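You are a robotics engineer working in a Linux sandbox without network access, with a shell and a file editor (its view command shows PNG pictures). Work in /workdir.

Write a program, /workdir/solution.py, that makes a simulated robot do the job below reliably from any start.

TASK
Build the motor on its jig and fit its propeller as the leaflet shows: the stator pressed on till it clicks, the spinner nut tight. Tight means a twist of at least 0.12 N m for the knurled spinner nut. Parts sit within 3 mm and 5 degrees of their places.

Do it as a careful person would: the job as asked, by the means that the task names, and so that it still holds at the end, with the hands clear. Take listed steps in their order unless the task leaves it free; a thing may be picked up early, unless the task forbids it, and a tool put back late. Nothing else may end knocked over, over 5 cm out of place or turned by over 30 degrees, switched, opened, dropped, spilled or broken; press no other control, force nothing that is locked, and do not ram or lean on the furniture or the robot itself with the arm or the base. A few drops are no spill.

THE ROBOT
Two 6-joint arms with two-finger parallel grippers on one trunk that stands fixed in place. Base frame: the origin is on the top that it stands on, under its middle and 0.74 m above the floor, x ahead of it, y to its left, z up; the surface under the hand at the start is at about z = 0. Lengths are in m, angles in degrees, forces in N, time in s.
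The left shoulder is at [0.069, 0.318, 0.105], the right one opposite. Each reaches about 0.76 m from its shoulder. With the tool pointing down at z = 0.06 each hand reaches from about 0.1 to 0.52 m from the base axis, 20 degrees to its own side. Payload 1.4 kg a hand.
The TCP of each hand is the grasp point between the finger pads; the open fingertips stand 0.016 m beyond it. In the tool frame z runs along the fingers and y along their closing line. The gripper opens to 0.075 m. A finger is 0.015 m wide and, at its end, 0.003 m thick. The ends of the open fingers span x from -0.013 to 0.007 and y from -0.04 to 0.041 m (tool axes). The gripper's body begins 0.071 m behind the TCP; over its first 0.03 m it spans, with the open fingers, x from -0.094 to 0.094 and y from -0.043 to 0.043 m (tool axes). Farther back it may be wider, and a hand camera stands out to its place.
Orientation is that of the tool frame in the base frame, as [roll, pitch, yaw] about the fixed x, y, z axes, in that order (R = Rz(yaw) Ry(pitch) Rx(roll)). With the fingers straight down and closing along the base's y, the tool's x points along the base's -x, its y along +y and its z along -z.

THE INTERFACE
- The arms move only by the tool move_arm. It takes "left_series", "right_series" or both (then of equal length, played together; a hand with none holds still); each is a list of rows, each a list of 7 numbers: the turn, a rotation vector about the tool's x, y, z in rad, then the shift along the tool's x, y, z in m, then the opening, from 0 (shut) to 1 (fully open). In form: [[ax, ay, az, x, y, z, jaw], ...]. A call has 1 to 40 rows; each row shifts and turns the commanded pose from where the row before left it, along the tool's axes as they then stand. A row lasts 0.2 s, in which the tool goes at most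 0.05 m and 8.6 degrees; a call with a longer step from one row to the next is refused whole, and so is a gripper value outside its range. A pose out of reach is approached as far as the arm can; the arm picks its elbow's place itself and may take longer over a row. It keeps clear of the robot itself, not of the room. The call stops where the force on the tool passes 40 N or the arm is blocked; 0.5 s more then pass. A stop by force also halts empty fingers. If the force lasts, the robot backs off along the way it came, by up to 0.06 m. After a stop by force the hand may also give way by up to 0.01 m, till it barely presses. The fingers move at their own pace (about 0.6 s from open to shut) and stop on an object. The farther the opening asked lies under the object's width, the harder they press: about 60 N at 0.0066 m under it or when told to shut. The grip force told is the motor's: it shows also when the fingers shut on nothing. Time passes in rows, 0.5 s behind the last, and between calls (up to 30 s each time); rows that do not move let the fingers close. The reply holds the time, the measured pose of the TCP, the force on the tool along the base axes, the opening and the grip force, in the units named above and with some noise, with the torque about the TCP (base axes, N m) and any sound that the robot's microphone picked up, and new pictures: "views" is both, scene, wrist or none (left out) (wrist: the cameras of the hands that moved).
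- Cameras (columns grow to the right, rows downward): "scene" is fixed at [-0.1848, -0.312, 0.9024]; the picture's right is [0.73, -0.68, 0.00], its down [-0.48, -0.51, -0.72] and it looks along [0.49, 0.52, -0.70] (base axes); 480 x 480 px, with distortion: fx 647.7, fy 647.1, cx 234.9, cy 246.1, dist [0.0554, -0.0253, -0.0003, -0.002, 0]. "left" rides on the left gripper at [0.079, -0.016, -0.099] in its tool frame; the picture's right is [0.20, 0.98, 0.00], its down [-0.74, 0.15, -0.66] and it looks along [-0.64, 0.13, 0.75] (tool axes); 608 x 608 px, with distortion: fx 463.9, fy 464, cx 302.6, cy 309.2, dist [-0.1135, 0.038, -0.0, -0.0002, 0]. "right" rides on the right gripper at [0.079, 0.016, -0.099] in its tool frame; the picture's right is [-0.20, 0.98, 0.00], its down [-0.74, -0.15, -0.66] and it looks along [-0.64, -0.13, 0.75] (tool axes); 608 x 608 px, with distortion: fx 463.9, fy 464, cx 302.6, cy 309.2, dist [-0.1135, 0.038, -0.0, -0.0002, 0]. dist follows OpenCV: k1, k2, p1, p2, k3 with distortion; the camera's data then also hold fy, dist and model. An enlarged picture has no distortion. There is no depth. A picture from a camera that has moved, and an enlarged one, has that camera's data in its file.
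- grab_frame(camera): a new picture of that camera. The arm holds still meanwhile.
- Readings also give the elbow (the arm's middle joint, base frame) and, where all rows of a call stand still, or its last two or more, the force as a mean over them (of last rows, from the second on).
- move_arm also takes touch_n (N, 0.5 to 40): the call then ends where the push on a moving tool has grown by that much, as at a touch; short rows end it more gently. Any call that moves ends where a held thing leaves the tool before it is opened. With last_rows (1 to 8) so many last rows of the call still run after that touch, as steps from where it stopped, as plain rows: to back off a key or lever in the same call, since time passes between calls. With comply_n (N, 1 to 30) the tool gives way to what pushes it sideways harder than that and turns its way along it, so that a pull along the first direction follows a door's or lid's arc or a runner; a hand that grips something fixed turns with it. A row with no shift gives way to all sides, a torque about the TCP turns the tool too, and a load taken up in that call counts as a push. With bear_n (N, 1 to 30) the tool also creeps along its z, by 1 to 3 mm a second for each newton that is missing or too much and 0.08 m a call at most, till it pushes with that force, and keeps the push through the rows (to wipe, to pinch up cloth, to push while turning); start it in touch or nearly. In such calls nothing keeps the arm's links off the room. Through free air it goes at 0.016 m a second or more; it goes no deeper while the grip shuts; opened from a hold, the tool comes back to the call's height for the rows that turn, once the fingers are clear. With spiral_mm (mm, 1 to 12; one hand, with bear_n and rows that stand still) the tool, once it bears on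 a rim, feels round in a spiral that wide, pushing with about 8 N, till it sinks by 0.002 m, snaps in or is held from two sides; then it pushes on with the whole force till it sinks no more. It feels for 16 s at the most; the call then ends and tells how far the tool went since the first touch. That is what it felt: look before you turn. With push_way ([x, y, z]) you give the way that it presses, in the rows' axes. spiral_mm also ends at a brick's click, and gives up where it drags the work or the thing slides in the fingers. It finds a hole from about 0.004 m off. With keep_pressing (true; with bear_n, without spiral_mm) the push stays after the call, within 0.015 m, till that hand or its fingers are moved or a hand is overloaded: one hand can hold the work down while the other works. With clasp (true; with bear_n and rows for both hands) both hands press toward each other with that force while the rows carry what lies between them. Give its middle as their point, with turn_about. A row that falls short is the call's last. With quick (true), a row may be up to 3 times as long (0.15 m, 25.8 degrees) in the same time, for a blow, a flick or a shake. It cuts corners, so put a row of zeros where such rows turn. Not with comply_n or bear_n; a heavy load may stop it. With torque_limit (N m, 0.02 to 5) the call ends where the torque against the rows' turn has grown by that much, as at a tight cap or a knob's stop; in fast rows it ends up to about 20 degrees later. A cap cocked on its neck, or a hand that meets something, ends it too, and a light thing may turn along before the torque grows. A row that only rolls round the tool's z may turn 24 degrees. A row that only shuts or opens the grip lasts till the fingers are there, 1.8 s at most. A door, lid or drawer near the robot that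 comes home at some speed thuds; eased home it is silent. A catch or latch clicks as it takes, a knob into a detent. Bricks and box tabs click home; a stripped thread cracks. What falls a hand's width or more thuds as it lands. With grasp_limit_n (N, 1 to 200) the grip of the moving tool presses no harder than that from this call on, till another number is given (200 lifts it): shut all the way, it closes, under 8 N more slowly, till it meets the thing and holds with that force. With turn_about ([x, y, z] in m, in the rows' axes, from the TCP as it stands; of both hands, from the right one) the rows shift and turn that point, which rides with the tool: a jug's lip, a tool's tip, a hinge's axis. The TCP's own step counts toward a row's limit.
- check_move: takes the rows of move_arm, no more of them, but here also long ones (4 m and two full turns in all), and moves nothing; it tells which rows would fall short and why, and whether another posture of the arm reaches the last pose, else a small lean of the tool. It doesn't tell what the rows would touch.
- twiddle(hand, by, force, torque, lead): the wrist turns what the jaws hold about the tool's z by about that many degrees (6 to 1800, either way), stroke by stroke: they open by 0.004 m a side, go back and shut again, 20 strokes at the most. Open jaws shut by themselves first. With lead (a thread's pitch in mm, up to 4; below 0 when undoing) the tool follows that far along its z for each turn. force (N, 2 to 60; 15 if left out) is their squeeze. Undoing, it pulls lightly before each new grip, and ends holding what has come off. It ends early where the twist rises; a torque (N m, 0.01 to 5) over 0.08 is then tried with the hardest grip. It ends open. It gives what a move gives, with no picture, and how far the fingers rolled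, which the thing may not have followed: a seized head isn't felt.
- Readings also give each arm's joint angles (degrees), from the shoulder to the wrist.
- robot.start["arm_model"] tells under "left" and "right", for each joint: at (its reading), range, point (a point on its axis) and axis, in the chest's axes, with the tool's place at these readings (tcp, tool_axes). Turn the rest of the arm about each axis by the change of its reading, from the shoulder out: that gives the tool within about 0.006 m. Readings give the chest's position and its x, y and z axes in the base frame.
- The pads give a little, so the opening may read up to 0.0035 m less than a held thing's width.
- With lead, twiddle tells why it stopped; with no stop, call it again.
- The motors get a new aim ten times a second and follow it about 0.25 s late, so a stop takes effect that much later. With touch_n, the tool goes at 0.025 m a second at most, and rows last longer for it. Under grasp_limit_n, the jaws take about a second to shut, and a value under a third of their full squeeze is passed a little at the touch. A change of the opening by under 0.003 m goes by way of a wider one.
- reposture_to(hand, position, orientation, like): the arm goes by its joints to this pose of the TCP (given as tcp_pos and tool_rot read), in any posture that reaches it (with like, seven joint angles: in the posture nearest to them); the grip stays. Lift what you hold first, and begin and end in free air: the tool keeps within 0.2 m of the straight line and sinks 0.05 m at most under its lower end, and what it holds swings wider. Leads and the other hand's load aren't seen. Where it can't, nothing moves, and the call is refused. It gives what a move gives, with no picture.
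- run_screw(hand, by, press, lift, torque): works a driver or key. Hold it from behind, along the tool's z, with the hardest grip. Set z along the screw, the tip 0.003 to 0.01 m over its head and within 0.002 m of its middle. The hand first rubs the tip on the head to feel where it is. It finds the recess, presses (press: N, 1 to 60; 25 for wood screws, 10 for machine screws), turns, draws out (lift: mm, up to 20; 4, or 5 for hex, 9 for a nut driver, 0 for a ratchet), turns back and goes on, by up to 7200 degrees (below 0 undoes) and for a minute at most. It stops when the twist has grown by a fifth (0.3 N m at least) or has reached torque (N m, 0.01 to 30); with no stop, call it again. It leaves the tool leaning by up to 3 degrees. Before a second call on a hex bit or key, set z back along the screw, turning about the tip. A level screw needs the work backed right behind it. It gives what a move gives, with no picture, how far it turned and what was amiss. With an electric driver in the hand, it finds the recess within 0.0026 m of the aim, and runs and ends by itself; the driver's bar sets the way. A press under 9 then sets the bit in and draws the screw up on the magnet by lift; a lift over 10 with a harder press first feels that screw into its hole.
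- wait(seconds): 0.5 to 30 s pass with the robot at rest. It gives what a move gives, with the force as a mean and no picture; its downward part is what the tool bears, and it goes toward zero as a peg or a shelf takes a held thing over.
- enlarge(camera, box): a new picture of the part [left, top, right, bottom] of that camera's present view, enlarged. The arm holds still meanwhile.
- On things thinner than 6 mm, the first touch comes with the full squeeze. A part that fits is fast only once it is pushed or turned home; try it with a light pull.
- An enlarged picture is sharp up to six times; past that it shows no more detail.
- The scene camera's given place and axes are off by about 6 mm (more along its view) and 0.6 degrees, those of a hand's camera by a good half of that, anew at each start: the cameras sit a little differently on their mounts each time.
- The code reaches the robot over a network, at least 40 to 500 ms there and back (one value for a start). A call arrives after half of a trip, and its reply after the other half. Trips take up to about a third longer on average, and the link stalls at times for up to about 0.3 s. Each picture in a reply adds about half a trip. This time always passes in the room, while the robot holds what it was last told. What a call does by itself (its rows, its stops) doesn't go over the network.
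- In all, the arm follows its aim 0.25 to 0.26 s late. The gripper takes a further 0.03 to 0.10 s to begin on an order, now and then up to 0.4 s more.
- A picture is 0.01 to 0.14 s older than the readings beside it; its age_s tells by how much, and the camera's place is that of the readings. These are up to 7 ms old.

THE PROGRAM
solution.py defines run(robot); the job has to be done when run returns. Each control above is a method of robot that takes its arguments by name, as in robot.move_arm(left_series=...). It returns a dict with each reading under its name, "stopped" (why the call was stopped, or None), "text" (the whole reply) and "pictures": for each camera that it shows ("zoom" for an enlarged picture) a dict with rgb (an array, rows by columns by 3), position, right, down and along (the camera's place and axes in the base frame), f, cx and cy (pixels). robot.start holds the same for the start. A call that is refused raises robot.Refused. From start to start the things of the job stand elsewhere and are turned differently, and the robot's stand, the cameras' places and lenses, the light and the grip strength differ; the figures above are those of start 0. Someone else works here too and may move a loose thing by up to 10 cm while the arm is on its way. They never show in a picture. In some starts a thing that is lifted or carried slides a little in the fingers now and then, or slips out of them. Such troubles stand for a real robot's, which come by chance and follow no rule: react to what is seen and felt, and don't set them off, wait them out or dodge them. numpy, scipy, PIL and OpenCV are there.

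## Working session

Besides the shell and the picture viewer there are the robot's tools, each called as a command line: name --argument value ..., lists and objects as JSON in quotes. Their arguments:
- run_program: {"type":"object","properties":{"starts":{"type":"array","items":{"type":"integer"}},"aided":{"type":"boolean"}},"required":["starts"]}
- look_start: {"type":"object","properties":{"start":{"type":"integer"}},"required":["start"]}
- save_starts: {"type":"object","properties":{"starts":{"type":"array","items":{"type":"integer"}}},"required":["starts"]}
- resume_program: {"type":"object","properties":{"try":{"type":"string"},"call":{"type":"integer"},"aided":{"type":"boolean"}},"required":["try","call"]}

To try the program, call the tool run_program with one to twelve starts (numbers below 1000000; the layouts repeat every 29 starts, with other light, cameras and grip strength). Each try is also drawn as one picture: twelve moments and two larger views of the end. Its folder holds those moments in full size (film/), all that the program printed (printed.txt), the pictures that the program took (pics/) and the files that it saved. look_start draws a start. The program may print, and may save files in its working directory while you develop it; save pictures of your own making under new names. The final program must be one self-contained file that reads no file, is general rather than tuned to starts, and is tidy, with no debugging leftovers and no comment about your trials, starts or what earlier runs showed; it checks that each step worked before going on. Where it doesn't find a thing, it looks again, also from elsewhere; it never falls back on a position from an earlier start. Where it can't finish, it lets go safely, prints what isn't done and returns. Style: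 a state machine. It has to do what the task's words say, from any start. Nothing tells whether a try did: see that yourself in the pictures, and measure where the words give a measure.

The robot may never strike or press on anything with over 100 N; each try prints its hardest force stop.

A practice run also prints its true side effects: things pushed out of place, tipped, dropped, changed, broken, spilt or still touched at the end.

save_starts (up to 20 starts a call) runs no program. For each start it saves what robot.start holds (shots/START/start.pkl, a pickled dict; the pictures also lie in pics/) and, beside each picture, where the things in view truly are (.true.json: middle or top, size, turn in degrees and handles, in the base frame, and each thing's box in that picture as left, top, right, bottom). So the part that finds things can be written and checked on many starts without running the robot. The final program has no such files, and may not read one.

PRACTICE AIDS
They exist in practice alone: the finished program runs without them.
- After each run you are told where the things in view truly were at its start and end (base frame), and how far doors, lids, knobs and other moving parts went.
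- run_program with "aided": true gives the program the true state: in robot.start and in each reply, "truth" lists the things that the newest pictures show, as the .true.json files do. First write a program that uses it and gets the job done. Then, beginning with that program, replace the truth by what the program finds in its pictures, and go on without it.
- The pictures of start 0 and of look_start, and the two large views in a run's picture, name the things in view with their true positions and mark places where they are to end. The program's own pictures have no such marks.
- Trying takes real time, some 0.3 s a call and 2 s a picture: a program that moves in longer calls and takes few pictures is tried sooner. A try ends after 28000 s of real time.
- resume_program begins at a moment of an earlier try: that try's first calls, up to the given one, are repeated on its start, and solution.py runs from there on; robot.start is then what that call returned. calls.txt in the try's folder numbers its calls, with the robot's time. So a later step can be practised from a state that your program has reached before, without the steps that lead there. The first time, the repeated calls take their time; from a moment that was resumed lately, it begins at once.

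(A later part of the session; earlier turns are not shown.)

```bash
cd /workdir && cat runs/048_start158/printed.txt | head -40; grep -n "def " src/f_plan.py src/g_job.py | head -100; ls runs | awk -F'start' '{ if ($2 % 29 == 13) print $0 }'
```

```text
GRASP: the fingers did not close on the bearing
GRASP: the fingers did not close on the bearing
GRASP: the bearing is not to be seen where it should be
INSPECT: there is no way to grasp the bearing
FIND: the bearing is not to be found
Not done: fit the bearing, fit the stator, fit the rotor bell, fit the propeller, fit the red washer, fit the spinner nut, press the stator on till it clicks, tighten the nut, set the propeller square
src/f_plan.py:17:def cheapest(options, what):
src/f_plan.py:25:def gap_to_blades(hub, places):
src/f_plan.py:31:def on_bell(axis, yaw, away=0.0):
src/f_plan.py:40:    def __init__(self, arms):
src/f_plan.py:45:    def other(self, arm):
src/f_plan.py:48:    def furniture(self):
src/f_plan.py:52:    def walls(self, arm, at_once=False):
src/f_plan.py:58:    def obstacles(self, arm, spare=None, at_once=False):
src/f_plan.py:71:    def blade_gap(self, places):
src/f_plan.py:75:    def crowding(self, arm, tool, obstacles):
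src/f_plan.py:85:    def aloft(self, arm, tool, height, inward=0.0):
src/f_plan.py:95:    def route(self, arm, goal):
src/f_plan.py:117:    def travel(self, arm, goal):
src/f_plan.py:126:    def berth(self, arm):
src/f_plan.py:135:    def park(self, arm):
src/f_plan.py:142:    def next_view(self, focus, radius):
src/f_plan.py:163:    def viewpoint(self, arm, point, distance, turn=0.0):
src/f_plan.py:191:    def fitting(self, arm, kind, hold, obstacles, margin=REACH_MARGIN):
src/f_plan.py:209:    def grasp_way(self, kind, frame):
src/f_plan.py:217:    def grasp(self, arm, kind, frame, to_fit):
src/f_plan.py:243:    def squeeze(self, arm, kind, tool, obstacles):
src/f_plan.py:253:    def scraping(self, arm, tool):
src/f_plan.py:260:    def fitness(self, arm, kind, lean):
src/f_plan.py:268:    def resting_place(self, arm, builder):
src/f_plan.py:293:    def sweep(self, arm, hub):
src/f_plan.py:306:    def on_nut(self, yaw, lean):
src/f_plan.py:309:    def stroke(self, arm, lean, obstacles, middle=0.0, half=105 * DEG):
src/f_plan.py:324:    def free_stroke(self, arm):
src/f_plan.py:331:    def strokes_beside(self, arm, yaw, solids):
src/f_plan.py:343:    def bracing(self, holder, builder):
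src/g_job.py:32:def at_height(frame, height, eye):
src/g_job.py:41:    def __init__(self, robot):
src/g_job.py:52:    def run(self):
src/g_job.py:61:    def bench(self):
src/g_job.py:65:    def step(self):
src/g_job.py:71:    def go(self, arm, goal):
src/g_job.py:75:    def go_and_face(self, arm, point, distance, turn=0.0):
src/g_job.py:78:    def look_about(self, arm, kinds):
src/g_job.py:90:    def look_further(self, focus, radius, kinds):
src/g_job.py:97:    def wanted(self):
src/g_job.py:100:    def match(self, view, kind, guess, spread, screens, tilt=0.03, may_lean=True):
src/g_job.py:117:    def close_view(arm, kind, guess, spread):
src/g_job.py:120:    def sight(self, arm, kind, guess, spread, screens=(), tilt=0.03):
src/g_job.py:129:    def sight_blades(self, arm, guess, screens=()):
src/g_job.py:139:    def motor_screens(self, without=None):
src/g_job.py:144:    def sight_motor(self, arm, spread, screens=()):
src/g_job.py:164:    def remember(self, kind, frame):
src/g_job.py:167:    def sight_held(self, arm, screens=()):
src/g_job.py:185:    def compare(self, spread=0.003):
src/g_job.py:194:    def wake(self):
src/g_job.py:216:    def scout(self):
src/g_job.py:228:    def gauge(self):
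src/g_job.py:257:    def survey(self):
src/g_job.py:267:    def find(self):
src/g_job.py:285:    def choose_grasp(self, kind, frame, arms):
src/g_job.py:295:    def inspect(self):
src/g_job.py:331:    def under_a_blade(self):
src/g_job.py:334:    def uncover(self):
src/g_job.py:349:    def discard(self, sighting):
src/g_job.py:357:    def close_on(self, arm, kind, frame, axes, measure):
src/g_job.py:379:    def come_over(self, arm, kind, frame, axes, measure):
src/g_job.py:387:    def grasp(self):
src/g_job.py:415:    def rise(self, arm, height, stride):
src/g_job.py:420:    def let_go(self, arm, height):
src/g_job.py:427:    def set_down(self, arm):
src/g_job.py:448:    def relay(self):
src/g_job.py:459:    def fit(self):
src/g_job.py:481:    def held_well(arm):
src/g_job.py:488:    def tap_in(self, axis, yaw):
src/g_job.py:493:        def goal(height):
src/g_job.py:526:    def hook_on(self, axis, yaw):
src/g_job.py:533:            def goal(height, aside):
src/g_job.py:556:    def press(self):
src/g_job.py:569:    def start_thread(self, axis, yaw):
src/g_job.py:582:    def comes_off(self):
src/g_job.py:596:    def in_place(self, part):
src/g_job.py:602:    def sight_fitted(self, axis):
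src/g_job.py:625:    def check(self):
src/g_job.py:653:    def sight_nut(self, guess, spread, tilt=0.03):
src/g_job.py:663:    def twist_nut(self, middle, angle, pace=7 * DEG, press=0.008, **options):
src/g_job.py:673:    def turn_nut(self, stroke, angle=np.inf, torque=TIGHTENING_TORQUE, **options):
src/g_job.py:694:    def screw(self):
src/g_job.py:703:    def look_down(self):
src/g_job.py:717:    def set_blades(self, goal, tolerance):
src/g_job.py:726:    def brace(self):
src/g_job.py:751:    def release_brace(self):
src/g_job.py:758:    def tighten(self):
src/g_job.py:774:    def align(self):
src/g_job.py:786:    def setback(self, state, trouble):
src/g_job.py:801:    def on_motor(self, arm):
src/g_job.py:806:    def back_off(self, arm):
src/g_job.py:819:    def recover(self):
src/g_job.py:829:    def finish(self):
src/g_job.py:842:    def report(self):
src/g_job.py:851:def run(robot):
020_start13
023_start13
032_start42
033_start71
043_start100
048_start158
```

```bash
cd /workdir && cat src/g_job.py
```

```text
# ---------------------------------------------------------------- the job

TIGHTENING_TORQUE, LEAST_TORQUE = 0.21, 0.17
RUNNING_DOWN = 1550 * DEG
MOST_SETBACKS, MOST_VIEWS, MOST_STROKES = 10, 30, 45


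class State(Enum):
    WAKE = auto()      # raise the hands and calibrate their cameras
    SCOUT = auto()     # find the jig and the leaflet
    GAUGE = auto()     # calibrate the arms on the jig
    SURVEY = auto()    # find all the parts
    FIND = auto()      # search until the next part has been sighted
    INSPECT = auto()   # look at it closely and choose a grasp
    UNCOVER = auto()   # push aside a blade that stands over it
    GRASP = auto()
    RELAY = auto()     # set it down where the building arm can take it well
    FIT = auto()       # put it on the motor
    PRESS = auto()     # push it home and let go
    CHECK = auto()     # see that it is home
    SCREW = auto()     # one stroke of running the nut down
    BRACE = auto()     # hold the rotor with the other hand
    TIGHTEN = auto()   # one stroke of the nut against the held rotor
    ALIGN = auto()     # set the propeller as the leaflet shows it
    RECOVER = auto()   # free the hands after a setback
    FINISH = auto()
    DONE = auto()


def at_height(frame, height, eye):
    """A picture tells a thing's direction better than its distance: move it along the line of sight to that height."""
    line = frame[:3, 3] - eye
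    return shifted(frame, line * (height - frame[2, 3]) / line[2])


class Job:
    """The state machine. Each state is the method of that name, and gives the next state."""

    def __init__(self, robot):
        self.link = Link(robot)
        self.arms = [Arm(self.link, side) for side in ('left', 'right')]
        self.plan = Planner(self.arms)
        self.builder, self.helper = self.arms
        self.carrier, self.seen, self.axes, self.direct, self.offered = None, None, None, False, False
        self.pictures, self.focus, self.views, self.relays = [], None, 0, 0
        self.setbacks, self.resume, self.given_up, self.last_resorts = 0, None, False, 0
        self.blade_way, self.turned, self.way_out, self.stroke, self.strokes = None, 0.0, None, None, []
        self.tight, self.aligned = False, False

    def run(self):
        state = State.WAKE
        while state is not State.DONE:
            try:
                state = getattr(self, state.name.lower())()
            except Exception as trouble:
                state = self.setback(state, trouble)

    @property
    def bench(self):
        return self.plan.bench

    @property
    def step(self):
        """The part that is next, and its height when it is home."""
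        return STEPS[min(len(self.plan.motor), len(STEPS) - 1)]

    # -- looking

    def go(self, arm, goal):
        self.plan.park(self.plan.other(arm))
        self.plan.travel(arm, goal)

    def go_and_face(self, arm, point, distance, turn=0.0):
        self.go(arm, cheapest([self.plan.viewpoint(arm, point, distance, turn)], 'place to look from'))

    def look_about(self, arm, kinds):
        view = arm.look()
        self.bench.digest(view, arm.screens(), kinds)
        if self.pictures:
            self.pictures.append((arm, arm.read_pose(), view))
            view.maps.clear()
        jig = self.plan.jig if self.plan.jig is not None else getattr(self.bench.best(JIG), 'frame', None)
        if jig is not None:
            self.bench.find_leaflet(jig[:3, 3])
        if self.plan.motor:
            self.bench.forget(self.plan.jig[:3, 3], 0.02)

    def look_further(self, focus, radius, kinds):
        arm, tool = self.plan.next_view(focus, radius)
        arm.opening = FULL_OPENING
        self.go(arm, tool)
        self.look_about(arm, kinds)
        self.views += 1

    def wanted(self):
        return [kind for kind in PARTS if any(kind is part for part, _ in STEPS[len(self.plan.motor):])]

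    def match(self, view, kind, guess, spread, screens, tilt=0.03, may_lean=True):
        """The pose of a thing within spread of the guess, and how clearly it is there."""
        shape, sure = kind.shape, kind.clear + 0.25
        slack = (0.006, 0.006, min(spread, 0.012), tilt, tilt, 0.05 if shape.symmetry else tilt)
        best = locate(view, shape, [guess], spread, slack, screens)
        if best[1] < sure and shape.symmetry:
            guesses = [guess @ upright(0, 0, 0, turn) for turn in wrap(shape.turns, shape.symmetry * DEG)]
            best = clearest([best, locate(view, shape, guesses, spread, slack, screens)])
        if best[1] < sure:
            again = fit([view], shape, best[0], slack, screens)
            best = again if again[1] > best[1] + 0.1 else best
        if best[1] < sure and may_lean:
            start = swung(guess, guess[:3, 3], UP * (heading(best[0]) - heading(guess)))
            best = clearest([best, *kind.askew(view, start, spread, slack, screens)])
        return best[:2]

    @staticmethod
    def close_view(arm, kind, guess, spread):
        return arm.look_at(carry(guess, (0, 0, kind.height / 2)), np.hypot(kind.radius, kind.height / 2) + spread + 0.002)

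    def sight(self, arm, kind, guess, spread, screens=(), tilt=0.03):
        """Measure a thing from an enlarged picture, looking wider if it is not clear at once."""
        for reach in (spread, max(2.5 * spread, 0.012)):
            view = self.close_view(arm, kind, guess, reach)
            frame, support = self.match(view, kind, guess, reach, [*arm.screens(), *screens], tilt)
            if support > kind.clear - 0.1 * (tilt_of(frame) > LYING):
                return frame
        raise Trouble(f'the {kind.name} is not to be seen where it should be')

    def sight_blades(self, arm, guess, screens=()):
        """The propeller's pose, from a picture that takes in its blades."""
        view, shape = arm.look(), PROPELLER.outline
        guesses = [guess @ upright(0, 0, 0, turn) for turn in wrap(shape.turns, np.pi)]
        slack = (0.004, 0.004, 0.002, 0.03, 0.03, 0.05)
        frame, support, _ = locate(view, shape, guesses, 0.005, slack, [*arm.screens(), *screens])
        if support < 0.25:
            raise Trouble("the propeller's blades are not to be seen")
        return frame

    def motor_screens(self, without=None):
        """What the jig and the parts on it hide."""
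        parts = [(kind.cover, self.plan.jig @ frame) for kind, frame in self.plan.motor if kind is not without]
        return parts if without is FOOT else parts + [(JIG.cover, self.plan.jig)]

    def sight_motor(self, arm, spread, screens=()):
        """Measure the jig; gives its frame, moved over to the stud if the bell is on."""
        plan, parts = self.plan, dict(self.plan.motor)
        try:
            plan.jig = self.sight(arm, SEAT if parts else JIG, plan.jig, spread, [*self.motor_screens(FOOT), *screens], 0.02)
        except Trouble:
            if BELL not in parts:
                raise
            bell = self.sight(arm, BELL, plan.jig @ parts[BELL], spread, [*self.motor_screens(BELL), *screens])
            plan.jig = shifted(plan.jig, bell[:3, 3] - (plan.jig @ parts[BELL])[:3, 3])
        if BELL not in parts:
            return plan.jig
        guess = plan.jig @ parts[BELL]
        view = arm.look_at(carry(guess, (0, 0, 0.03)), 0.042)
        bell, support = self.match(view, BELL, guess, 0.002, [*arm.screens(), *self.motor_screens(BELL), *screens])
        if support < BELL.clear:
            return plan.jig
        self.remember(BELL, bell)
        return pose(carry(bell, (0, 0, BELL.height)) - plan.jig[:3, 2] * NUT.mouth, plan.jig[:3, :3])

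    def remember(self, kind, frame):
        self.plan.motor = [(part, inverse(self.plan.jig) @ frame if part is kind else old) for part, old in self.plan.motor]

    def sight_held(self, arm, screens=()):
        """Measure the held part, which may have slid or swung between the fingers."""
        if not arm.grips(arm.held):
            raise Trouble(f'the {arm.held.name} is no longer between the fingers')
        kind, frame, screens = arm.held, arm.tool @ arm.hold, [*arm.screens(), *screens]
        pivot, hinge, faint = carry(arm.tool, (0, 0, 0.012)), arm.tool[:3, 1], False
        swings = [swung(frame, pivot, hinge * angle * DEG) for angle in (-50, -36, -23, -11, 11, 23, 36, 50)]
        for guesses, spread, tilt in (([frame], 0.002, 0.03), ([frame], 0.008, 0.03), (swings, 0.005, 0.12)):
            view = self.close_view(arm, kind, frame, spread if len(guesses) == 1 else 0.01)
            found, support = clearest(self.match(view, kind, guess, spread, screens, tilt) for guess in guesses)
            if support > kind.clear + 0.12 * faint:
                arm.hold = inverse(arm.tool) @ found
                return found
            faint |= support > 0.6 * kind.clear and np.linalg.norm(found[:3, 3] - frame[:3, 3]) < 0.002
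        if not faint:
            raise Trouble(f'the {kind.name} is not to be seen between the fingers')
        return frame

    def compare(self, spread=0.003):
        """The frame of the motor's axis, and the held part's pose in it."""
        arm = self.builder
        part = self.sight_held(arm, self.motor_screens())
        axis = self.sight_motor(arm, spread, [(arm.held.cover, part)])
        return axis, inverse(axis) @ part

    # -- getting to know the bench

    def wake(self):
        scene = View(self.link.robot.start['pictures']['scene'])
        self.bench.digest(scene, [], [JIG], farthest=1.5)
        self.pictures = [(None, None, scene)]
        self.focus = self.bench.best(JIG).place if self.bench.best(JIG) else scene.on_plane(scene.centre, 0.0)
        for arm in self.arms:
            polar = to_polar(arm.base, arm.tool)
            high = arm.raised(polar[0], roll=polar[5])
            if arm.tool[2, 3] < 0.2:
                arm.move(from_polar(arm.base, polar + (0, -0.03, 0.05, -10 * DEG, 0, 0)), high)
            arm.move(high)
        for arm in self.arms:
            self.plan.park(arm)
            for turn in (-25, -45, 0):
                if arm.calibrate_camera():
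                    break
                self.go(arm, arm.raised(turn * DEG * arm.outward, 20 * DEG))
            else:
                raise Trouble(f'the {arm.side} camera does not show its fingertips clearly')
        self.bench.searched[:] = 0
        return State.SCOUT

    def scout(self):
        jig = self.bench.best(JIG)
        if jig and self.views >= 2 and (self.bench.leaflet or self.views >= 10):
            self.plan.jig = jig.frame
            self.builder, self.helper = sorted(self.arms, key=lambda arm: apart(arm.base, jig.place))
            return State.GAUGE
        if self.views >= 24:
            self.views = 0
            raise Trouble('the jig is not to be found')
        self.look_further(jig.place + (0.12, 0, 0) if jig else self.focus, 0.25, [JIG])
        return State.SCOUT

    def gauge(self):
        plan, looks = self.plan, []
        for arm, distance, turn in ((self.helper, 0.34, 80), (self.helper, 0.34, -80), (self.builder, 0.34, 80),
                                    (self.builder, 0.3, -80), (self.builder, 0.2, 0)):
            turn += (0, 40, -40)[self.setbacks % 3]
            self.go_and_face(arm, carry(plan.jig, (0, 0, 0.02)), distance, turn * DEG)
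            self.bench.sightings = []
            self.look_about(arm, [JIG])
            if self.bench.best(JIG):
                seen = self.sight(arm, JIG, self.bench.best(JIG).frame, 0.005, tilt=0.08)
                looks.append((arm, arm.read_pose(), inverse(arm.tool) @ seen))
                plan.jig = calibrate_arms(self.arms, looks, seen)
        if len(looks) < 4 or not self.bench.best(JIG):
            self.resume, self.views = State.SCOUT, 0
            raise Trouble('the jig is not to be seen from all sides')
        plan.jig = self.builder.tool @ looks[-1][2]
        leaflet, plan.bench = self.bench.leaflet, Bench(doubt=0.003)
        self.bench.leaflet = leaflet
        for arm, read, view in self.pictures:
            if arm:
                view.frame = arm.corrected(read) @ arm.mount
                self.bench.digest(view, [(gripper(round(FULL_OPENING / MM)), arm.corrected(read))], PARTS)
            else:
                self.bench.digest(view, [], [])
            view.maps.clear()
        self.bench.find_leaflet(plan.jig[:3, 3])
        self.focus, self.views, self.setbacks, self.pictures = plan.jig[:3, 3], 0, 0, []
        return State.SURVEY

    def survey(self):
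        sure = [seen.kind for seen in self.bench.sightings if seen.merit > 0.5]
        if all(kind in sure for kind in PARTS) or self.views >= 12:
            self.views = 0
            return State.FIND
        self.look_further(self.focus, 0.35, PARTS)
        return State.SURVEY

    # -- fetching a part

    def find(self):
        kind, _ = self.step
        if self.views >= MOST_VIEWS:
            self.given_up = True
            raise Trouble(f'the {kind.name} is not to be found')
        self.seen = self.bench.best(kind)
        if self.seen and self.seen.merit > 0.48 - 0.025 * self.views:
            return State.INSPECT
        if self.views % 10 == 9:
            self.bench.mistakes, self.plan.visited = [], []
            self.bench.search_anew(self.focus)
            if self.offered:
                self.views += 1
                return State.CHECK
        self.bench.doubt = 0.003 if self.views < 6 else 0.02
        self.look_further(self.focus, 0.15 + 0.02 * self.views, self.wanted() if self.views < 6 else [kind])
        return State.FIND

    def choose_grasp(self, kind, frame, arms):
        """Straight to the jig if the building arm can; else the best grasp of any, to set the part down first."""
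        options = []
        if self.builder in arms:
            options.append((*self.plan.grasp(self.builder, kind, frame, True), self.builder, True))
        for arm in arms:
            cost, axes = self.plan.grasp(arm, kind, frame, False)
            options.append((cost + 2 + 3 * self.relays, axes, arm, False))
        self.axes, self.carrier, self.direct = cheapest(options, f'way to grasp the {kind.name}')

    def inspect(self):
        kind, expected = self.seen.kind, self.seen
        self.focus, turn = expected.place, (0, 60, -60)[(self.setbacks + len(self.bench.mistakes)) % 3] * DEG
        try:
            self.choose_grasp(kind, expected.frame, self.arms)
        except Trouble:
            self.carrier = min(self.arms, key=lambda arm: apart(arm.base, expected.place))
        options = []
        for arm in self.arms:
            arm.opening = FULL_OPENING
            cost, tool = self.plan.viewpoint(arm, expected.place + UP * kind.height / 2, 0.3 if kind is PROPELLER else 0.23, turn)
            options.append((cost + 4 * (arm is not self.carrier), arm, tool))
        try:
            arm, tool = cheapest(options, f'place to look at the {kind.name} from')
        except Trouble:
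            return self.discard(expected)
        self.go(arm, tool)
        self.bench.sightings = [seen for seen in self.bench.sightings if seen is not expected]
< truncated lines 313-563 >
...r and (kind is not STATOR or self.link.clicked):
                self.let_go(arm, 0.045 if kind is BELL else 0.025)
                return State.CHECK
            arm.push(*(0.003 * level_way(way * DEG) for way in (0, 120, 180, 240, 300, 0, 60, 180)), stride=0.002)
        raise Trouble(f'the {kind.name} does not go home')

    def start_thread(self, axis, yaw):
        """Set the nut on the stud and give it its first turn."""
        arm, plan = self.builder, self.plan
        for _ in range(3):
            self.tap_in(axis, yaw)
            _, last = plan.stroke(arm, -np.arcsin(arm.tool[2, 0]), plan.obstacles(arm, spare=plan.jig[:3, 3]))
            self.turned = np.clip((facing(arm.tool) - last + 0.5) % (2 * np.pi) - 0.5, 30 * DEG, 200 * DEG)
            self.twist_nut((arm.tool @ arm.hold)[:3, 3], self.turned)
            if not self.comes_off():
                return
            arm.push(UP * 0.012)
        raise Trouble('the nut does not catch the thread')

    def comes_off(self):
        """Pull lightly; a nut that has caught stays down, or takes the rotor along."""
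        arm = self.builder
        axis, pressed = self.compare()
        arm.push(UP * 0.008)
        nut = self.sight_held(arm, self.motor_screens())
        rise = nut[2, 3] - (axis @ pressed)[2, 3]
        guess = self.plan.jig @ dict(self.plan.motor)[BELL]
        screens = [*arm.screens(), *self.motor_screens(BELL), (NUT.cover, nut)]
        view = arm.look_at(carry(guess, (0, 0, 0.03)), 0.042)
        bell, support = clearest(self.match(view, BELL, shifted(guess, UP * lift), 0.002, screens) for lift in (0.0, rise))
        arm.push(-UP * 0.008)
        return support > BELL.clear + 0.15 and rise - (bell[2, 3] - guess[2, 3]) > 0.003

    def in_place(self, part):
        """Whether the step's part is home at that pose on the motor; the nut only has to stand on its thread."""
        kind, rest = self.step
        high = part[2, 3] - (kind.mouth if kind is NUT else rest)
        return high < kind.blur + 0.001 and np.hypot(*part[:2, 3]) < 0.003 and tilt_of(part) < 6 * DEG

    def sight_fitted(self, axis):
        """The pose of the step's part on the motor, or None if it is not clearly there.

        A part that has gone on cannot lie off the axis, so a fit that does counts for less.
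        """
        arm, (kind, rest), start = self.builder, self.step, axis
        if kind is PROPELLER:
            try:
                start = axis @ upright(0, 0, 0, heading(inverse(axis) @ self.sight_blades(arm, shifted(axis, UP * rest))))
            except Trouble:
                return None
        view = arm.look_at(carry(axis, (0, 0, (rest + kind.mouth + kind.height) / 2)), kind.radius + 0.018)
        screens, fits = [*arm.screens(), *self.motor_screens()], []
        for height in np.arange(rest, kind.mouth + 0.003, 0.005):
            guess = start @ upright(0, 0, height)
            frame, support = self.match(view, kind, guess, 0.002, screens, may_lean=height > kind.mouth - 0.01)
            part = inverse(axis) @ frame
            if part[2, 3] < kind.mouth - 0.002:
                support -= max(np.hypot(*part[:2, 3]) - MM, 0) / 0.01
            fits.append((support + 0.15 * self.in_place(part), support, frame))
        _, support, frame = max(fits, key=lambda found: found[0])
        return frame if support > kind.clear + 0.08 else None

    def check(self):
        arm, (kind, rest) = self.builder, self.step
        arm.opening = FULL_OPENING
        for turn in ((0, 70), (-35, 35), (-70, 0))[self.setbacks % 3]:
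            self.go_and_face(arm, carry(self.plan.jig, (0, 0, rest)), 0.2, turn * DEG)
            axis = self.sight_motor(arm, 0.005)
            frame = self.sight_fitted(axis)
            if frame is not None:
                break
        else:
            self.bench.search_anew(axis[:3, 3])
            self.resume = State.FIND
            raise Trouble(f'the {kind.name} is not to be seen on the motor')
        loose = kind is STATOR and not self.link.clicked and self.setbacks < 5
        if loose or not self.in_place(inverse(axis) @ frame):
            if kind not in (BEARING, SPACER) or frame[2, 3] - axis[2, 3] > kind.mouth - kind.height + 0.002:
                self.seen, self.resume = Sighting(kind, frame, 1.0), State.GRASP
                self.choose_grasp(kind, frame, [arm])
            raise Trouble('the stator has not clicked' if loose else f'the {kind.name} does not sit in its place')
        self.plan.motor.append((kind, inverse(self.plan.jig) @ frame))
        self.bench.sightings = [seen for seen in self.bench.sightings if seen.kind in self.wanted()]
        self.bench.mistakes, self.offered = [], False
        self.plan.visited, self.plan.grasps_tried, self.plan.shyness = [], [], 0.0
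        self.focus, self.views, self.setbacks, self.relays = axis[:3, 3], 0, 0, 0
        return State.SCREW if kind is NUT else State.FIND

    # -- the nut

    def sight_nut(self, guess, spread, tilt=0.03):
        """Measure the nut on the motor, whose height is about known from how far it has been turned."""
        arm, jig = self.builder, self.plan.jig
        frame = self.sight(arm, NUT, guess, spread, self.motor_screens(NUT), tilt)
        height = jig[2, 3] + np.interp(self.turned, (0, RUNNING_DOWN), (NUT.mouth, dict(STEPS)[NUT])) + 0.001
        frame = at_height(frame, np.clip(frame[2, 3], height - 0.002, height + 0.002), (arm.tool @ arm.mount)[:3, 3])
        if apart(frame[:3, 3], jig[:3, 3]) > 0.012:
            raise Trouble('the nut is not to be seen on the axis')
        return upright(*frame[:3, 3])

    def twist_nut(self, middle, angle, pace=7 * DEG, press=0.008, **options):
        """Turn the gripped nut clockwise, pressing lightly; gives whether the torque limit ended the turn."""
        arm = self.builder
        start = shifted(arm.tool, -UP * press)
        arm.follow((start, 0.003))
        turns = np.linspace(0, -angle, int(abs(angle) / pace) + 2)[1:]
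        stopped = arm.follow(*((swung(start, middle, UP * turn), 0.02) for turn in turns), **options)
        arm.relax()
        return stopped

    def turn_nut(self, stroke, angle=np.inf, torque=TIGHTENING_TORQUE, **options):
        """Grip the nut, turn it clockwise by up to that angle, and let go; gives how far it went and whether it was stopped."""
        arm, (lean, first, last) = self.builder, stroke
        angle = min(angle, first - last)
        first = (first + last + angle) / 2
        axes, frame = fingers_down(first, lean), self.plan.jig @ dict(self.plan.motor)[NUT]
        arm.opening = NUT.width + 0.014
        if np.linalg.norm(arm.tool[:3, 3] - carry(frame, (0, 0, 0.022))) < 0.015:
            azimuth = arm.azimuth(frame[:3, 3])
            now = first + wrap(facing(arm.tool) - azimuth) - wrap(first - azimuth)
            yaws = np.linspace(now, first, int(abs(first - now) / (7 * DEG)) + 2)
            arm.move(*(tipped(carry(frame, (0, 0, NUT.tips + 0.003)), fingers_down(yaw, lean)) for yaw in yaws))
        else:
            frame = self.come_over(arm, NUT, frame, axes, self.sight_nut)
        frame = self.close_on(arm, NUT, frame, axes, self.sight_nut)
        self.remember(NUT, frame)
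        before, middle = facing(arm.tool), frame[:3, 3] - arm.tool[:3, 1] * (inverse(arm.tool) @ frame)[1, 3]
        stopped = self.twist_nut(middle, angle, torque_limit=torque, **options)
        arm.set_jaws(NUT.width + 0.014)
        return wrap(before - facing(arm.tool) - angle / 2) + angle / 2, stopped

    def screw(self):
        """Pressing keeps the rotor from turning along until the nut is down."""
        if self.turned >= RUNNING_DOWN:
            return State.BRACE
        self.plan.park(self.helper)
        angle, stopped = self.turn_nut(self.plan.free_stroke(self.builder), RUNNING_DOWN - self.turned + 30 * DEG, press=0.011)
        self.turned += angle
        return State.BRACE if stopped else State.SCREW

    def look_down(self):
        """Measure the motor from above; gives the propeller's turn on the jig."""
        arm, plan = self.builder, self.plan
        arm.move(plan.aloft(arm, arm.tool, 0.125), stride=0.02)
        arm.opening = FULL_OPENING
        self.go_and_face(arm, carry(plan.jig, (0, 0, 0.08)), 0.22, (0, 60, -60)[self.setbacks % 3] * DEG)
        axis = self.sight_motor(arm, 0.005)
        if NUT in dict(plan.motor):
            guess = axis @ upright(0, 0, dict(plan.motor)[NUT][2, 3])
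            self.remember(NUT, self.sight(arm, NUT, guess, 0.004, self.motor_screens(NUT)))
        frame = self.sight_blades(arm, axis @ upright(0, 0, dict(STEPS)[PROPELLER]), self.motor_screens(PROPELLER))
        self.remember(PROPELLER, frame)
        return heading(inverse(plan.jig) @ frame)

    def set_blades(self, goal, tolerance):
        """The nut, once it is down, turns the rotor and the propeller along; it is only ever turned clockwise."""
        for _ in range(6):
            miss = (self.look_down() - goal + tolerance) % np.pi - tolerance
            if miss < tolerance:
                return
            self.turn_nut(self.plan.free_stroke(self.builder), miss, pace=(5 if miss > 30 * DEG else 2) * DEG, press=0.004)
        raise Trouble('the propeller does not turn along with the nut')

    def brace(self):
        """Grip the bell from the side with the other hand, between the blades."""
        arm, plan = self.helper, self.plan
        arm.opening = BELL.width + 0.014
        yaw, self.stroke = plan.bracing(arm, self.builder)
        plan.braces_tried.append(yaw)
        self.set_blades(yaw - heading(plan.jig), 10 * DEG)
        start = shifted(on_bell(plan.jig, yaw, 0.05), UP * 0.012)
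        self.go(arm, plan.aloft(arm, start, CRUISE - 0.02))
        arm.settle(start, 0.01)
        axis = self.sight(arm, PROFILE, plan.jig, 0.012, tilt=0.08)
        self.way_out, self.strokes = shifted(on_bell(axis, yaw, 0.05), UP * 0.012), []
        arm.settle(on_bell(axis, yaw, 0.02), 0.006)
        for _ in range(6):
            axis = self.sight(arm, PROFILE, axis, 0.005, tilt=0.04)
            miss = on_bell(axis, yaw)[:3, 3] - arm.tool[:3, 3]
            if np.hypot(miss[0], miss[1]) < 0.0025 and abs(miss[2]) < 0.004:
                break
            arm.move(on_bell(axis, yaw), stride=0.003)
        arm.set_jaws(0)
        if not arm.grips(BELL):
            raise Trouble('the fingers did not close on the bell')
        arm.relax()
        return State.TIGHTEN

    def release_brace(self):
        if self.way_out is not None:
            arm, back, self.way_out = self.helper, self.way_out, None
            arm.set_jaws(BELL.width + 0.014)
            arm.move(back, stride=0.006)
            arm.move(self.plan.aloft(arm, back, CRUISE), stride=0.015)

    def tighten(self):
        """The nut is tight when it stops the hand twice running, and hardly moves the second time."""
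        torque = TIGHTENING_TORQUE if self.setbacks < 2 else LEAST_TORQUE
        if self.strokes.count(True) == 1 and self.strokes[-1]:
            torque += 0.05
        angle, stopped = self.turn_nut(self.stroke, torque=torque, pace=2.5 * DEG)
        self.strokes.append(stopped)
        if not self.helper.grips(BELL):
            raise Trouble('the fingers have slipped off the bell')
        if self.strokes[-2:] == [True, True] and angle < 10 * DEG:
            self.tight = True
            return State.ALIGN
        if len(self.strokes) > MOST_STROKES:
            raise Trouble('the nut does not come tight')
        return State.TIGHTEN

    def align(self):
        self.release_brace()
        self.plan.park(self.helper)
        self.set_blades(self.blade_way, 3 * DEG)
        self.aligned = True
        if dict(self.plan.motor)[NUT][2, 3] > dict(STEPS)[NUT] + 0.0025:
            self.tight, self.aligned, self.resume = False, False, State.BRACE
            raise Trouble('the nut has stopped before it is down')
        return State.FINISH

    # -- setbacks and the end

    def setback(self, state, trouble):
        print(f'{state.name}: {trouble}')
        self.setbacks += 1
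        if isinstance(trouble, Blocked):
            self.plan.shyness += 0.012
        if state is State.FINISH:
            self.last_resorts += 1
            return State.FINISH if self.last_resorts < 4 else self.report()
        if self.resume is None and state is State.GRASP and apart(self.seen.place, self.plan.jig[:3, 3]) < 0.02:
            self.resume = State.CHECK if self.setbacks < 4 else State.FIND
        if self.resume is None:
            self.resume = {State.INSPECT: State.FIND, State.GRASP: State.FIND, State.RELAY: State.FIND,
                           State.FIT: State.CHECK, State.PRESS: State.CHECK, State.TIGHTEN: State.BRACE}.get(state, state)
        return State.FINISH if self.given_up or self.setbacks > MOST_SETBACKS else State.RECOVER

    def on_motor(self, arm):
        """Whether the held part is so far on that lifting it might take the motor apart."""
        part = inverse(self.plan.jig) @ arm.tool @ arm.hold
        return np.hypot(*part[:2, 3]) < 0.004 and part[2, 3] < arm.held.mouth + (0.0035 if arm.held is NUT else -arm.held.catch)

    def back_off(self, arm):
        """Rise clear of the work; gives whether the hand still has a part."""
        if arm.held and arm.grips(arm.held) and not self.on_motor(arm):
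            arm.relax()
            self.rise(arm, 0.03, 0.004)
            return True
        if arm.held:
            self.focus = arm.tool[:3, 3]
            self.bench.search_anew(self.focus)
        if not arm.parked:
            self.let_go(arm, 0.03)
        return False

    def recover(self):
        """A part still in the hand is set down and taken anew."""
        self.release_brace()
        laden = [arm for arm in self.arms if self.back_off(arm)]
        state, self.resume = self.resume, None
        if laden:
            self.carrier = laden[0]
            return State.RELAY
        return state

    def finish(self):
        """Leave both hands empty and clear; a part that cannot be carried off is set down where it is."""
        self.release_brace()
        for arm in self.arms:
            if self.last_resorts == 0 and self.back_off(arm):
                self.set_down(arm)
            elif arm.held:
                arm.touch_down()
                self.let_go(arm, 0.03)
        for arm in self.arms:
            self.plan.park(arm)
        return self.report()

    def report(self):
        undone = [f'fit the {kind.name}' for kind, _ in STEPS[len(self.plan.motor):]]
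        undone += [] if self.link.clicked else ['press the stator on till it clicks']
        undone += [] if self.tight else ['tighten the nut']
        undone += [] if self.aligned else ['set the propeller square']
        print('Not done: ' + ', '.join(undone) if undone else 'The motor is built and its nut is tight.')
        return State.DONE


def run(robot):
    Job(robot).run()
```

```bash
cd /workdir && sed -n 310,490p src/g_job.py
```

```text
            return self.discard(expected)
        self.go(arm, tool)
        self.bench.sightings = [seen for seen in self.bench.sightings if seen is not expected]
        self.look_about(arm, self.wanted())
        near = [seen.frame for seen in self.bench.sightings if seen.kind is kind and apart(seen.place, expected.place) < 0.035]
        try:
            frame = self.sight(arm, kind, near[0] if near else expected.frame, 0.01, self.motor_screens())
            if kind is PROPELLER:
                frame = upright(*frame[:3, 3], heading(self.sight_blades(arm, frame)))
        except Trouble:
            return self.discard(expected)
        if kind is PROPELLER and self.blade_way is None:
            self.blade_way = np.round((heading(frame) - heading(self.plan.jig)) / (np.pi / 2)) * np.pi / 2
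        self.seen = Sighting(kind, frame, 1.0)
        self.bench.forget(self.seen.place, 0.015)
        self.bench.note(self.seen)
        if self.under_a_blade():
            return State.UNCOVER
        self.choose_grasp(kind, frame, self.arms)
        return State.GRASP

    def under_a_blade(self):
        return self.plan.blade_gap(self.seen.place) < 0.04

    def uncover(self):
        arm, plan = self.builder, self.plan
        self.look_down()
        if not self.under_a_blade():
            return State.INSPECT
        arm.opening = 0.0
        tools = plan.sweep(arm, plan.jig @ dict(plan.motor)[PROPELLER])
        plan.travel(arm, plan.aloft(arm, tools[0], 0.1))
        arm.settle(tools[0], 0.008)
        arm.move(*tools[1:], stride=0.004)
        self.look_down()
        if self.under_a_blade():
            raise Trouble(f'a blade still stands over the {self.seen.kind.name}')
        return State.INSPECT

    def discard(self, sighting):
        """The part is not where it seemed to be: it has been moved, or it never was there."""
        self.bench.forget(sighting.place, 0.02)
        self.bench.mistakes.append(Sighting(sighting.kind, sighting.frame, min(sighting.merit, 0.55)))
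        self.bench.search_anew(sighting.place)
        self.views += 1
        return State.FIND

    def close_on(self, arm, kind, frame, axes, measure):
        """Lower the open fingers round a thing that they are just over, and shut them; gives its pose."""
        aim = arm.aim
        for _ in range(3):
            skew = skew_of(inverse(pose(rotation=axes)) @ frame)
            sink = 0.6 * kind.radius * np.sin(skew) if kind in (*RINGS, NUT) and tilt_of(frame) > LEANING else 0.0
            normal = frame[:3, 2] if tilt_of(frame) < LYING else UP
            goal = tipped(carry(frame, (0, 0, kind.tips + 0.003 * np.sin(skew))) - UP * sink, axes)
            if arm.tool[2, 3] > goal[2, 3] + 0.004:
                arm.move(shifted(goal, UP * 0.002), stride=0.008)
            arm.lower_to(goal[:3, 3], 0.3 * kind.leeway + 0.3 * MM, normal)
            before, frame = frame, measure(frame, 0.003, tilt=0.02)
            miss = arm.tool[:3, 3] - goal[:3, 3] + before[:3, 3] - frame[:3, 3]
            if np.hypot(miss[0], miss[1]) < 0.003 and abs(miss @ normal) < 0.6 * kind.leeway + 0.3 * MM:
                break
        if arm.aim is not aim:
            arm.ease()
        arm.set_jaws(0)
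        if not arm.grips(kind):
            raise Trouble(f'the fingers did not close on the {kind.name}')
        return frame

    def come_over(self, arm, kind, frame, axes, measure):
        """Bring the open fingers to just over where they will grip; gives the thing's pose."""
        hover = self.plan.aloft(arm, tipped(carry(frame, (0, 0, kind.tips)), axes), frame[2, 3] + kind.height + 0.016)
        self.plan.travel(arm, hover)
        frame = measure(frame, 0.008)
        arm.settle(tipped(carry(frame, (0, 0, kind.tips)) + UP * (min(kind.height, 0.02) - kind.tips + 0.007), axes), 0.02)
        return measure(frame, 0.003)

    def grasp(self):
        arm, kind = self.carrier, self.seen.kind
        self.plan.grasps_tried.append((arm, self.seen.place, facing(self.axes)))
        self.plan.park(self.plan.other(arm))
        arm.opening = min(kind.width + 0.02, FULL_OPENING)
        measure = partial(self.sight, arm, kind, screens=self.motor_screens())
        frame = self.come_over(arm, kind, self.seen.frame, self.axes, measure)
        for last in (False, False, True):
            frame = self.close_on(arm, kind, frame, self.axes, measure)
            hold = pinched(kind, inverse(arm.tool) @ frame)
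            frame = arm.tool @ hold
            if last or tilt_of(frame) > LEANING or abs(carry(inverse(hold), (0, 0, FINGERTIP))[2] - kind.tips) < kind.leeway:
                break
            arm.set_jaws(kind.width + 0.02)
        arm.held, arm.hold = kind, hold
        if kind is STATOR and arm is self.builder and self.on_motor(arm):
            return State.PRESS
        if not arm.lift():
            arm.held = None
            raise Trouble(f'the {kind.name} does not come free')
        self.bench.forget(frame[:3, 3], 0.02)
        frame = self.sight_held(arm)
        if LEANING < tilt_of(frame) < LYING:
            arm.move(self.plan.aloft(arm, holding(arm.hold, frame[:3, 3] + UP * 0.02, facing(arm.tool)), 0.0), stride=0.01)
        self.plan.grasps_tried.pop()
        self.views = 0
        return State.FIT if self.direct and self.held_well(arm) else State.RELAY

    def rise(self, arm, height, stride):
        """Go up by that much, or as far as the robot lets the arm."""
        with suppress(Blocked):
            arm.move(self.plan.aloft(arm, arm.tool, arm.lowest(arm.tool) + height), stride=stride)

    def let_go(self, arm, height):
        spare = 0.007 if arm.held in (BEARING, SPACER) else 0.016
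        arm.relax()
        arm.set_jaws(arm.reading('grip_width') + spare)
        arm.held = None
        self.rise(arm, height, 0.015)

    def set_down(self, arm):
        """Stand the held part on bare mat, looking at the place first."""
        kind, goal = arm.held, None
        for _ in range(3):
            before, goal = goal, self.plan.resting_place(arm, self.builder)
            if before is not None and apart(before[:3, 3], goal[:3, 3]) < 0.03:
                break
            self.go(arm, self.plan.aloft(arm, goal, CRUISE))
            try:
                self.sight_held(arm)
            except Trouble:
                if not arm.grips(kind):
                    raise
            view = arm.look()
            self.bench.map_ground(view, view.in_plain_sight([*arm.screens(), (kind.cover, arm.tool @ arm.hold)], 24))
        arm.settle(shifted(goal, UP * 0.014), 0.015)
        arm.touch_down()
        frame = arm.tool @ arm.hold
        self.let_go(arm, kind.height + 0.01)
        return upright(*frame[:2, 3], 0, heading(frame))

    def relay(self):
        kind = self.carrier.held
        self.seen = Sighting(kind, self.set_down(self.carrier), 1.0)
        self.bench.note(self.seen)
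        self.relays += 1
        if self.relays > 4:
            raise Trouble(f'the {kind.name} cannot be taken so that it can be fitted')
        return State.INSPECT

    # -- putting it on

    def fit(self):
        arm, (kind, _) = self.builder, self.step
        cost, yaw = self.plan.fitting(arm, kind, arm.hold, self.plan.obstacles(arm, spare=self.plan.jig[:3, 3]), margin=0)
        if not np.isfinite(cost):
            return State.RELAY
        self.go(arm, holding(arm.hold, carry(self.plan.jig, (0, 0, kind.mouth + 0.014)), yaw))
        axis, _ = self.compare(0.006)
        if not self.held_well(arm):
            return State.RELAY
        self.offered = True
        if kind is STATOR:
            self.hook_on(axis, yaw)
        elif kind is NUT:
            self.start_thread(axis, yaw)
        else:
            self.tap_in(axis, yaw)
        if kind not in (BEARING, SPACER, NUT):
            return State.PRESS
        self.let_go(arm, 0.025)
        return State.CHECK

    @staticmethod
    def held_well(arm):
        """Whether the part has stayed about where it was gripped."""
        kind, tips = arm.held, carry(inverse(arm.hold), (0, 0, FINGERTIP))
        lowest = kind.catch + 0.2 * MM if kind in (BEARING, SPACER) else kind.tips - kind.leeway - 0.004
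        highest = kind.tips + max(0.006, 2 * kind.leeway)
        return skew_of(arm.hold) < kind.lean + 8 * DEG and np.hypot(*tips[:2]) < 0.007 and lowest < tips[2] < highest

    def tap_in(self, axis, yaw):
        """Set the part on the mouth again and again, correcting by sight, till it slips in."""
        arm, kind = self.builder, self.builder.held
```

```bash
cd /workdir && cat src/d_arm.py
```

```text
# ---------------------------------------------------------------- the arms

FULL_OPENING = 0.075
FINGERTIP = 15.8 * MM
SAG = 0.01
OCTAHEDRON = np.vstack([np.eye(3), -np.eye(3)])


class Trouble(Exception):
    """A step did not work out."""


class Blocked(Trouble):
    """The robot kept an arm from coming too near to the robot itself."""


def tipped(point, axes):
    """The tool's pose with those axes and the fingertips at the point."""
    return pose(point - axes[:, 2] * FINGERTIP, axes)


def holding(hold, point, yaw, axis=UP):
    """The tool's pose, facing along yaw, that stands a part held at hold on the point."""
    axes = fingers_down(yaw)
    axes = turn_between(axes @ hold[:3, 2], axis) @ axes
    return pose(point - axes @ hold[:3, 3], axes)


def pinched(kind, hold):
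    """Where a part sits once the pads have centred it and set it square between them."""
    middle, axis = carry(hold, (0, 0, kind.tips + 0.003)), hold[:3, 2]
    turn = turn_between(axis, unit(axis * (1, 0, 1)))
    return pose(middle * (1, 0, 1), turn) @ shifted(hold, -middle)


def skew_of(hold):
    """The angle between the fingers and the axis of a part at that pose in the tool's frame."""
    return np.arccos(np.clip(-hold[2, 2], -1, 1))


def facing(tool):
    return np.arctan2(tool[1, 1], tool[0, 1]) - np.pi / 2


class Link:
    """The robot, with its newest readings and whether it has heard the stator click."""

    def __init__(self, robot):
        self.robot, self.state, self.clicked = robot, dict(robot.start), False

    def call(self, control, **arguments):
        try:
            reply = getattr(self.robot, control)(**arguments)
        except self.robot.Refused as refusal:
            raise Trouble(f'{control} was refused: {refusal}') from refusal
        self.state.update(reply)
        self.clicked |= 'snap' in reply.get('text', '')
        return reply


class Arm:
    """One arm with its camera.

    tool is the measured pose, corrected for the joints' offsets. aim is where the tool would be
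    if nothing were in its way: the joints are soft, so it presses with about 1 N for each
    millimetre that the aim lies beyond what it touches.
    """

    def __init__(self, link, side):
        self.link, self.side, self.outward = link, side, 1 if side == 'left' else -1
        self.base = np.array([0.06, 0.3 * self.outward, 0.105])
        self.opening = min(self.reading('grip_width'), FULL_OPENING)
        self.offsets = np.zeros(6)
        self.lens = View(link.call('grab_frame', camera=side)['pictures'][side])
        self.mount = inverse(self.read_pose()) @ self.lens.frame
        self.aim, self.parked = self.tool, False
        self.held, self.hold = None, None

    def reading(self, name):
        return self.link.state[f'{self.side}_{name}']

    def read_pose(self):
        return pose(self.reading('tcp_pos'), Rotation.from_euler('xyz', self.reading('tool_rot'), degrees=True).as_matrix())

    def corrected(self, read):
        return from_polar(self.base, to_polar(self.base, read) + self.offsets)

    def polar(self, tool):
        """The polar pose that the motors read when the tool is there."""
        return to_polar(self.base, tool) - self.offsets

    @property
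    def tool(self):
        return self.corrected(self.read_pose())

    def azimuth(self, point):
        return np.arctan2(point[1] - self.base[1], point[0] - self.base[0])

    def slack(self, tool):
        return polar_slack(self.polar(tool))

    def raised(self, azimuth, lean=32 * DEG, roll=0.0):
        """A pose with the upper arm nearly upright and the hand high and close in."""
        joints = (azimuth, -10 * DEG, 108 * DEG - lean, 82 * DEG, 0.0, roll)
        return from_polar(self.base, joints_polar(joints) + self.offsets)

    def grips(self, kind):
        return 0.93 * kind.width - 0.004 < self.reading('grip_width') < kind.width + 0.002

    # -- the room that it takes

    def hand(self, tool):
        """Groups of points on the hand and on what it holds."""
        opening = self.held.width if self.held else self.opening
        groups = [carry(tool, points) for points in hand_sections(round(opening / MM))]
        return groups + [carry(tool @ self.hold, self.held.skin)] if self.held else groups

    def lowest(self, tool):
        return np.vstack(self.hand(tool))[:, 2].min()

    def limbs(self, tool):
        """The shoulder, the elbow, and groups of points on the wrist and the forearm."""
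        polar = to_polar(self.base, tool)
        out, lift, pitch = level_way(polar[0]), polar_joints(polar)[0][1], polar[3]
        shoulder = self.base + SHOULDER_OUT * out
        elbow = shoulder + UPPER_ARM * (np.sin(lift) * out + np.cos(lift) * UP)
        wrist = self.base + (polar[1] - WRIST_LINK * np.sin(pitch)) * out + (polar[2] - WRIST_LINK * np.cos(pitch)) * UP
        housing = carry(from_polar(self.base, polar * (1, 1, 1, 1, 1, 0)), WRIST_HOUSING)
        return shoulder, elbow, [housing, (np.linspace(elbow, wrist, 4)[:, None] + 0.035 * OCTAHEDRON).reshape(-1, 3)]

    def upper_arm(self, tool):
        shoulder, elbow, _ = self.limbs(tool)
        return Hull((np.array([shoulder - UP * 0.1, shoulder, elbow])[:, None] + 0.055 * OCTAHEDRON).reshape(-1, 3) / MM)

    def gap_to_itself(self, tool):
        """How far the hand is from the arm's own pedestal and upper arm, going by what the motors read."""
        read = from_polar(self.base, self.polar(tool))
        hand, (shoulder, elbow, _) = np.vstack(self.hand(read)), self.limbs(read)
        gaps = [solid.gap(hand - self.base * (1, 1, 0)).min() for solid in PEDESTAL]
        return min(*gaps, distance_to_line(hand, shoulder, elbow).min() - 0.034)

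    def solids(self, tool):
        return [Hull(points / MM) for points in self.hand(tool) + self.limbs(tool)[2]] + [self.upper_arm(tool)]

    # -- moving

    def play(self, rows, **options):
        """Gives whether the torque limit ended the move; any other stop is trouble."""
        rows = [[*map(float, row), float(self.opening / FULL_OPENING)] for row in rows]
        for first in range(0, len(rows), 40):
            reply = self.link.call('move_arm', **{f'{self.side}_series': rows[first:first + 40]}, **options)
            stopped = reply['stopped']
            blocked = 'would meet' in reply['text'] and np.linalg.norm(self.tool[:3, 3] - self.aim[:3, 3]) > 0.008
            if stopped or blocked:
                self.aim = shifted(self.tool, -UP * SAG)
            if stopped and 'torque_limit' in options and 'torque' in stopped:
                return True
            if stopped:
                raise Trouble(f'the {self.side} arm was stopped: {stopped}')
            if blocked:
                raise Blocked(f'the {self.side} arm has come too near to the robot itself')
        return False

    def way(self, start, goal, stride):
        """Poses that lead from start to goal, sweeping about the arm's base, a row's step apart."""
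        ends = to_polar(self.base, start), to_polar(self.base, goal)
        trial = [from_polar(self.base, polar) for polar in np.linspace(*ends, 7)]
        steps = [inverse(a) @ b for a, b in zip(trial, trial[1:])]
        count = 6 * max(max(np.linalg.norm(step[:3, 3]) / stride, np.linalg.norm(spin_vector(step[:3, :3])) / (7.5 * DEG))
                        for step in steps)
        return [from_polar(self.base, polar) for polar in np.linspace(*ends, int(count) + 2)[1:]]

    def follow(self, *legs, **options):
        """Lead the aim through legs of (goal, stride)."""
        poses = [self.aim]
        for goal, stride in legs:
            poses += self.way(poses[-1], goal, stride)
        read = [from_polar(self.base, self.polar(there)) for there in poses]
        steps = [inverse(a) @ b for a, b in zip(read, read[1:])]
        self.aim, self.parked = poses[-1], False
        return self.play([[*spin_vector(step[:3, :3]), *step[:3, 3]] for step in steps], **options)

    def move(self, *goals, stride=0.035):
        """Go through the goals in free air, making up for where the tool has come to rest."""
        self.aim = self.tool
        self.follow(*((goal, stride) for goal in goals))

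    def settle(self, goal, stride=0.035):
        self.move(goal, stride=stride)
        self.move(goal, stride=stride)

    def push(self, *shifts, stride=0.0017):
        self.follow(*((shifted(self.aim, shift), stride) for shift in np.cumsum(shifts, axis=0)))

    def relax(self):
        self.follow((self.tool, 0.005))

    def ease(self):
        """After a descent, take the weight off the joints' friction, so that a jolt won't let the tool sink."""
        self.push(UP * 0.004 * apart(self.tool[:3, 3], self.base), stride=0.005)

    def tap(self, shift, lift, drop, twist=0.0):
        """Rise, shift and come down, always from the same side so that the joints' friction repeats."""
        aside = 0.004 * level_way(self.azimuth(self.aim[:3, 3]) + np.pi / 2)
        top = shifted(swung(self.aim, self.aim[:3, 3], UP * twist), shift * (1, 1, 0) + UP * lift)
        self.follow((shifted(self.aim, 0.7 * lift * UP), 0.01), (shifted(top, aside), 0.01), (shifted(top, aside), 0.01),
                    (top, 0.002), (shifted(top, -drop * UP), 0.0017))

    def lower_to(self, point, tolerance, normal):
        """Work the tool down onto the point against the joints' friction, or as far as it goes without pressing.

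        The tolerance counts along the normal.
        """
        for _ in range(8):
            miss = point - self.tool[:3, 3]
            aside, rise = np.hypot(miss[0], miss[1]) > 0.002, miss @ normal / normal[2]
            if not aside and abs(rise) < tolerance:
                return
            if np.linalg.norm(self.tool[:3, 3] - self.aim[:3, 3]) > 0.012:
                break
            if aside or rise > 0:
                self.tap(miss, 0.009, 0.0085 - miss[2])
            else:
                self.push(UP * rise * (0.7 if rise < -0.002 else 1.0), stride=0.002)
        self.relax()

    def lift(self):
        """Raise what has been gripped; gives whether it came along."""
        clear = self.tool[2, 3] + 0.005
        self.move(shifted(self.tool, UP * 0.018), stride=0.005)
        if self.tool[2, 3] < clear:
            self.push(UP * 0.007, stride=0.005)
        return self.tool[2, 3] > clear

    def touch_down(self):
        """Sink till something carries the hand's load."""
        start, bottom = self.tool, self.lowest(self.tool)
        for depth in np.arange(min(bottom, 0.016), bottom + 0.02, 0.004):
            self.follow((shifted(start, -UP * depth), 0.002))
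            if self.tool[2, 3] - self.aim[2, 3] > 0.004:
                break

    def set_jaws(self, opening):
        self.opening = float(np.clip(opening, 0, FULL_OPENING))
        self.play([np.zeros(6)])

    # -- looking

    def screens(self):
        return [(gripper(round(self.reading('grip_width') / MM)), self.tool)]

    def look(self):
        return View(self.link.call('grab_frame', camera=self.side)['pictures'][self.side], self.tool @ self.mount)

    def look_at(self, point, radius):
        """An enlarged picture that takes in a ball of that radius about the point."""
        self.lens.frame, size = self.tool @ self.mount, self.lens.size
        half = np.clip(radius * self.lens.scale(point), size / 11, size / 2)
        middle = np.clip(self.lens.project(point), half, size - half)
        box = [int(edge) for edge in (*(middle - half), *(middle + half))]
        return View(self.link.call('enlarge', camera=self.side, box=box)['pictures']['zoom'], self.lens.frame)

    def calibrate_camera(self):
        """Find where the camera sits on the hand from its view of the open fingertips."""
        self.set_jaws(FULL_OPENING)
        tips = [carry(self.tool, (-0.003, side * FULL_OPENING / 2, 0.008)) for side in (-1, 1)]
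        views = [self.look_at(tip, 0.017) for tip in tips]
        for view in views:
            view.frame = self.mount
        shape, depths = fingertips(), np.arange(-14, 15) * 0.7 * MM
        found = scan(views[0], shape, [pose()], lattice(0.011, 0.5 * MM, depths), grain=0.4 * MM)[0]
        ray = unit(carry(found, (0, -FULL_OPENING / 2, 0.014)) - self.mount[:3, 3])
        found = scan(views[1], shape, [found], np.outer(np.arange(-80, 81) * 0.25 * MM, ray), grain=0.4 * MM)[0]
        found, support, _ = fit(views, shape, found, (0.005,) * 3 + (0.002,) * 3, reach=0.8 * MM, prior=pose())
        if support > 0.5:
            self.mount = inverse(found) @ self.mount
        return support > 0.5


def calibrate_arms(arms, looks, jig):
    """Set the arms' offsets so that all looks of (arm, read pose, jig in the tool's frame) agree on one level jig."""
    usual = np.array([1.5 * DEG, 5 * MM, 5 * MM, 3 * DEG, 2.5 * DEG, 3 * DEG])

    def misses(values):
        for arm, offsets in zip(arms, values[3:].reshape(-1, 6)):
            arm.offsets = offsets * usual
        out = [values[3:]]
        for arm, read, seen in looks:
            frame, far = arm.corrected(read) @ seen, (np.linalg.norm(seen[:3, 3] - arm.mount[:3, 3]) / 0.25) ** 2
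            out += [(frame[:3, 3] - (*values[:2], 0)) / (1.2 * MM * far), frame[:2, 2] / (0.25 * DEG * far),
                    [wrap(heading(frame) - values[2], np.pi / 2) / (0.4 * DEG * far)]]
        return np.concatenate(out)

    start = np.concatenate([jig[:2, 3], [heading(jig)], *(arm.offsets / usual for arm in arms)])
    best = least_squares(misses, start, loss='soft_l1', f_scale=2.0).x
    misses(best)
    return upright(*best[:2], 0, best[2])
```

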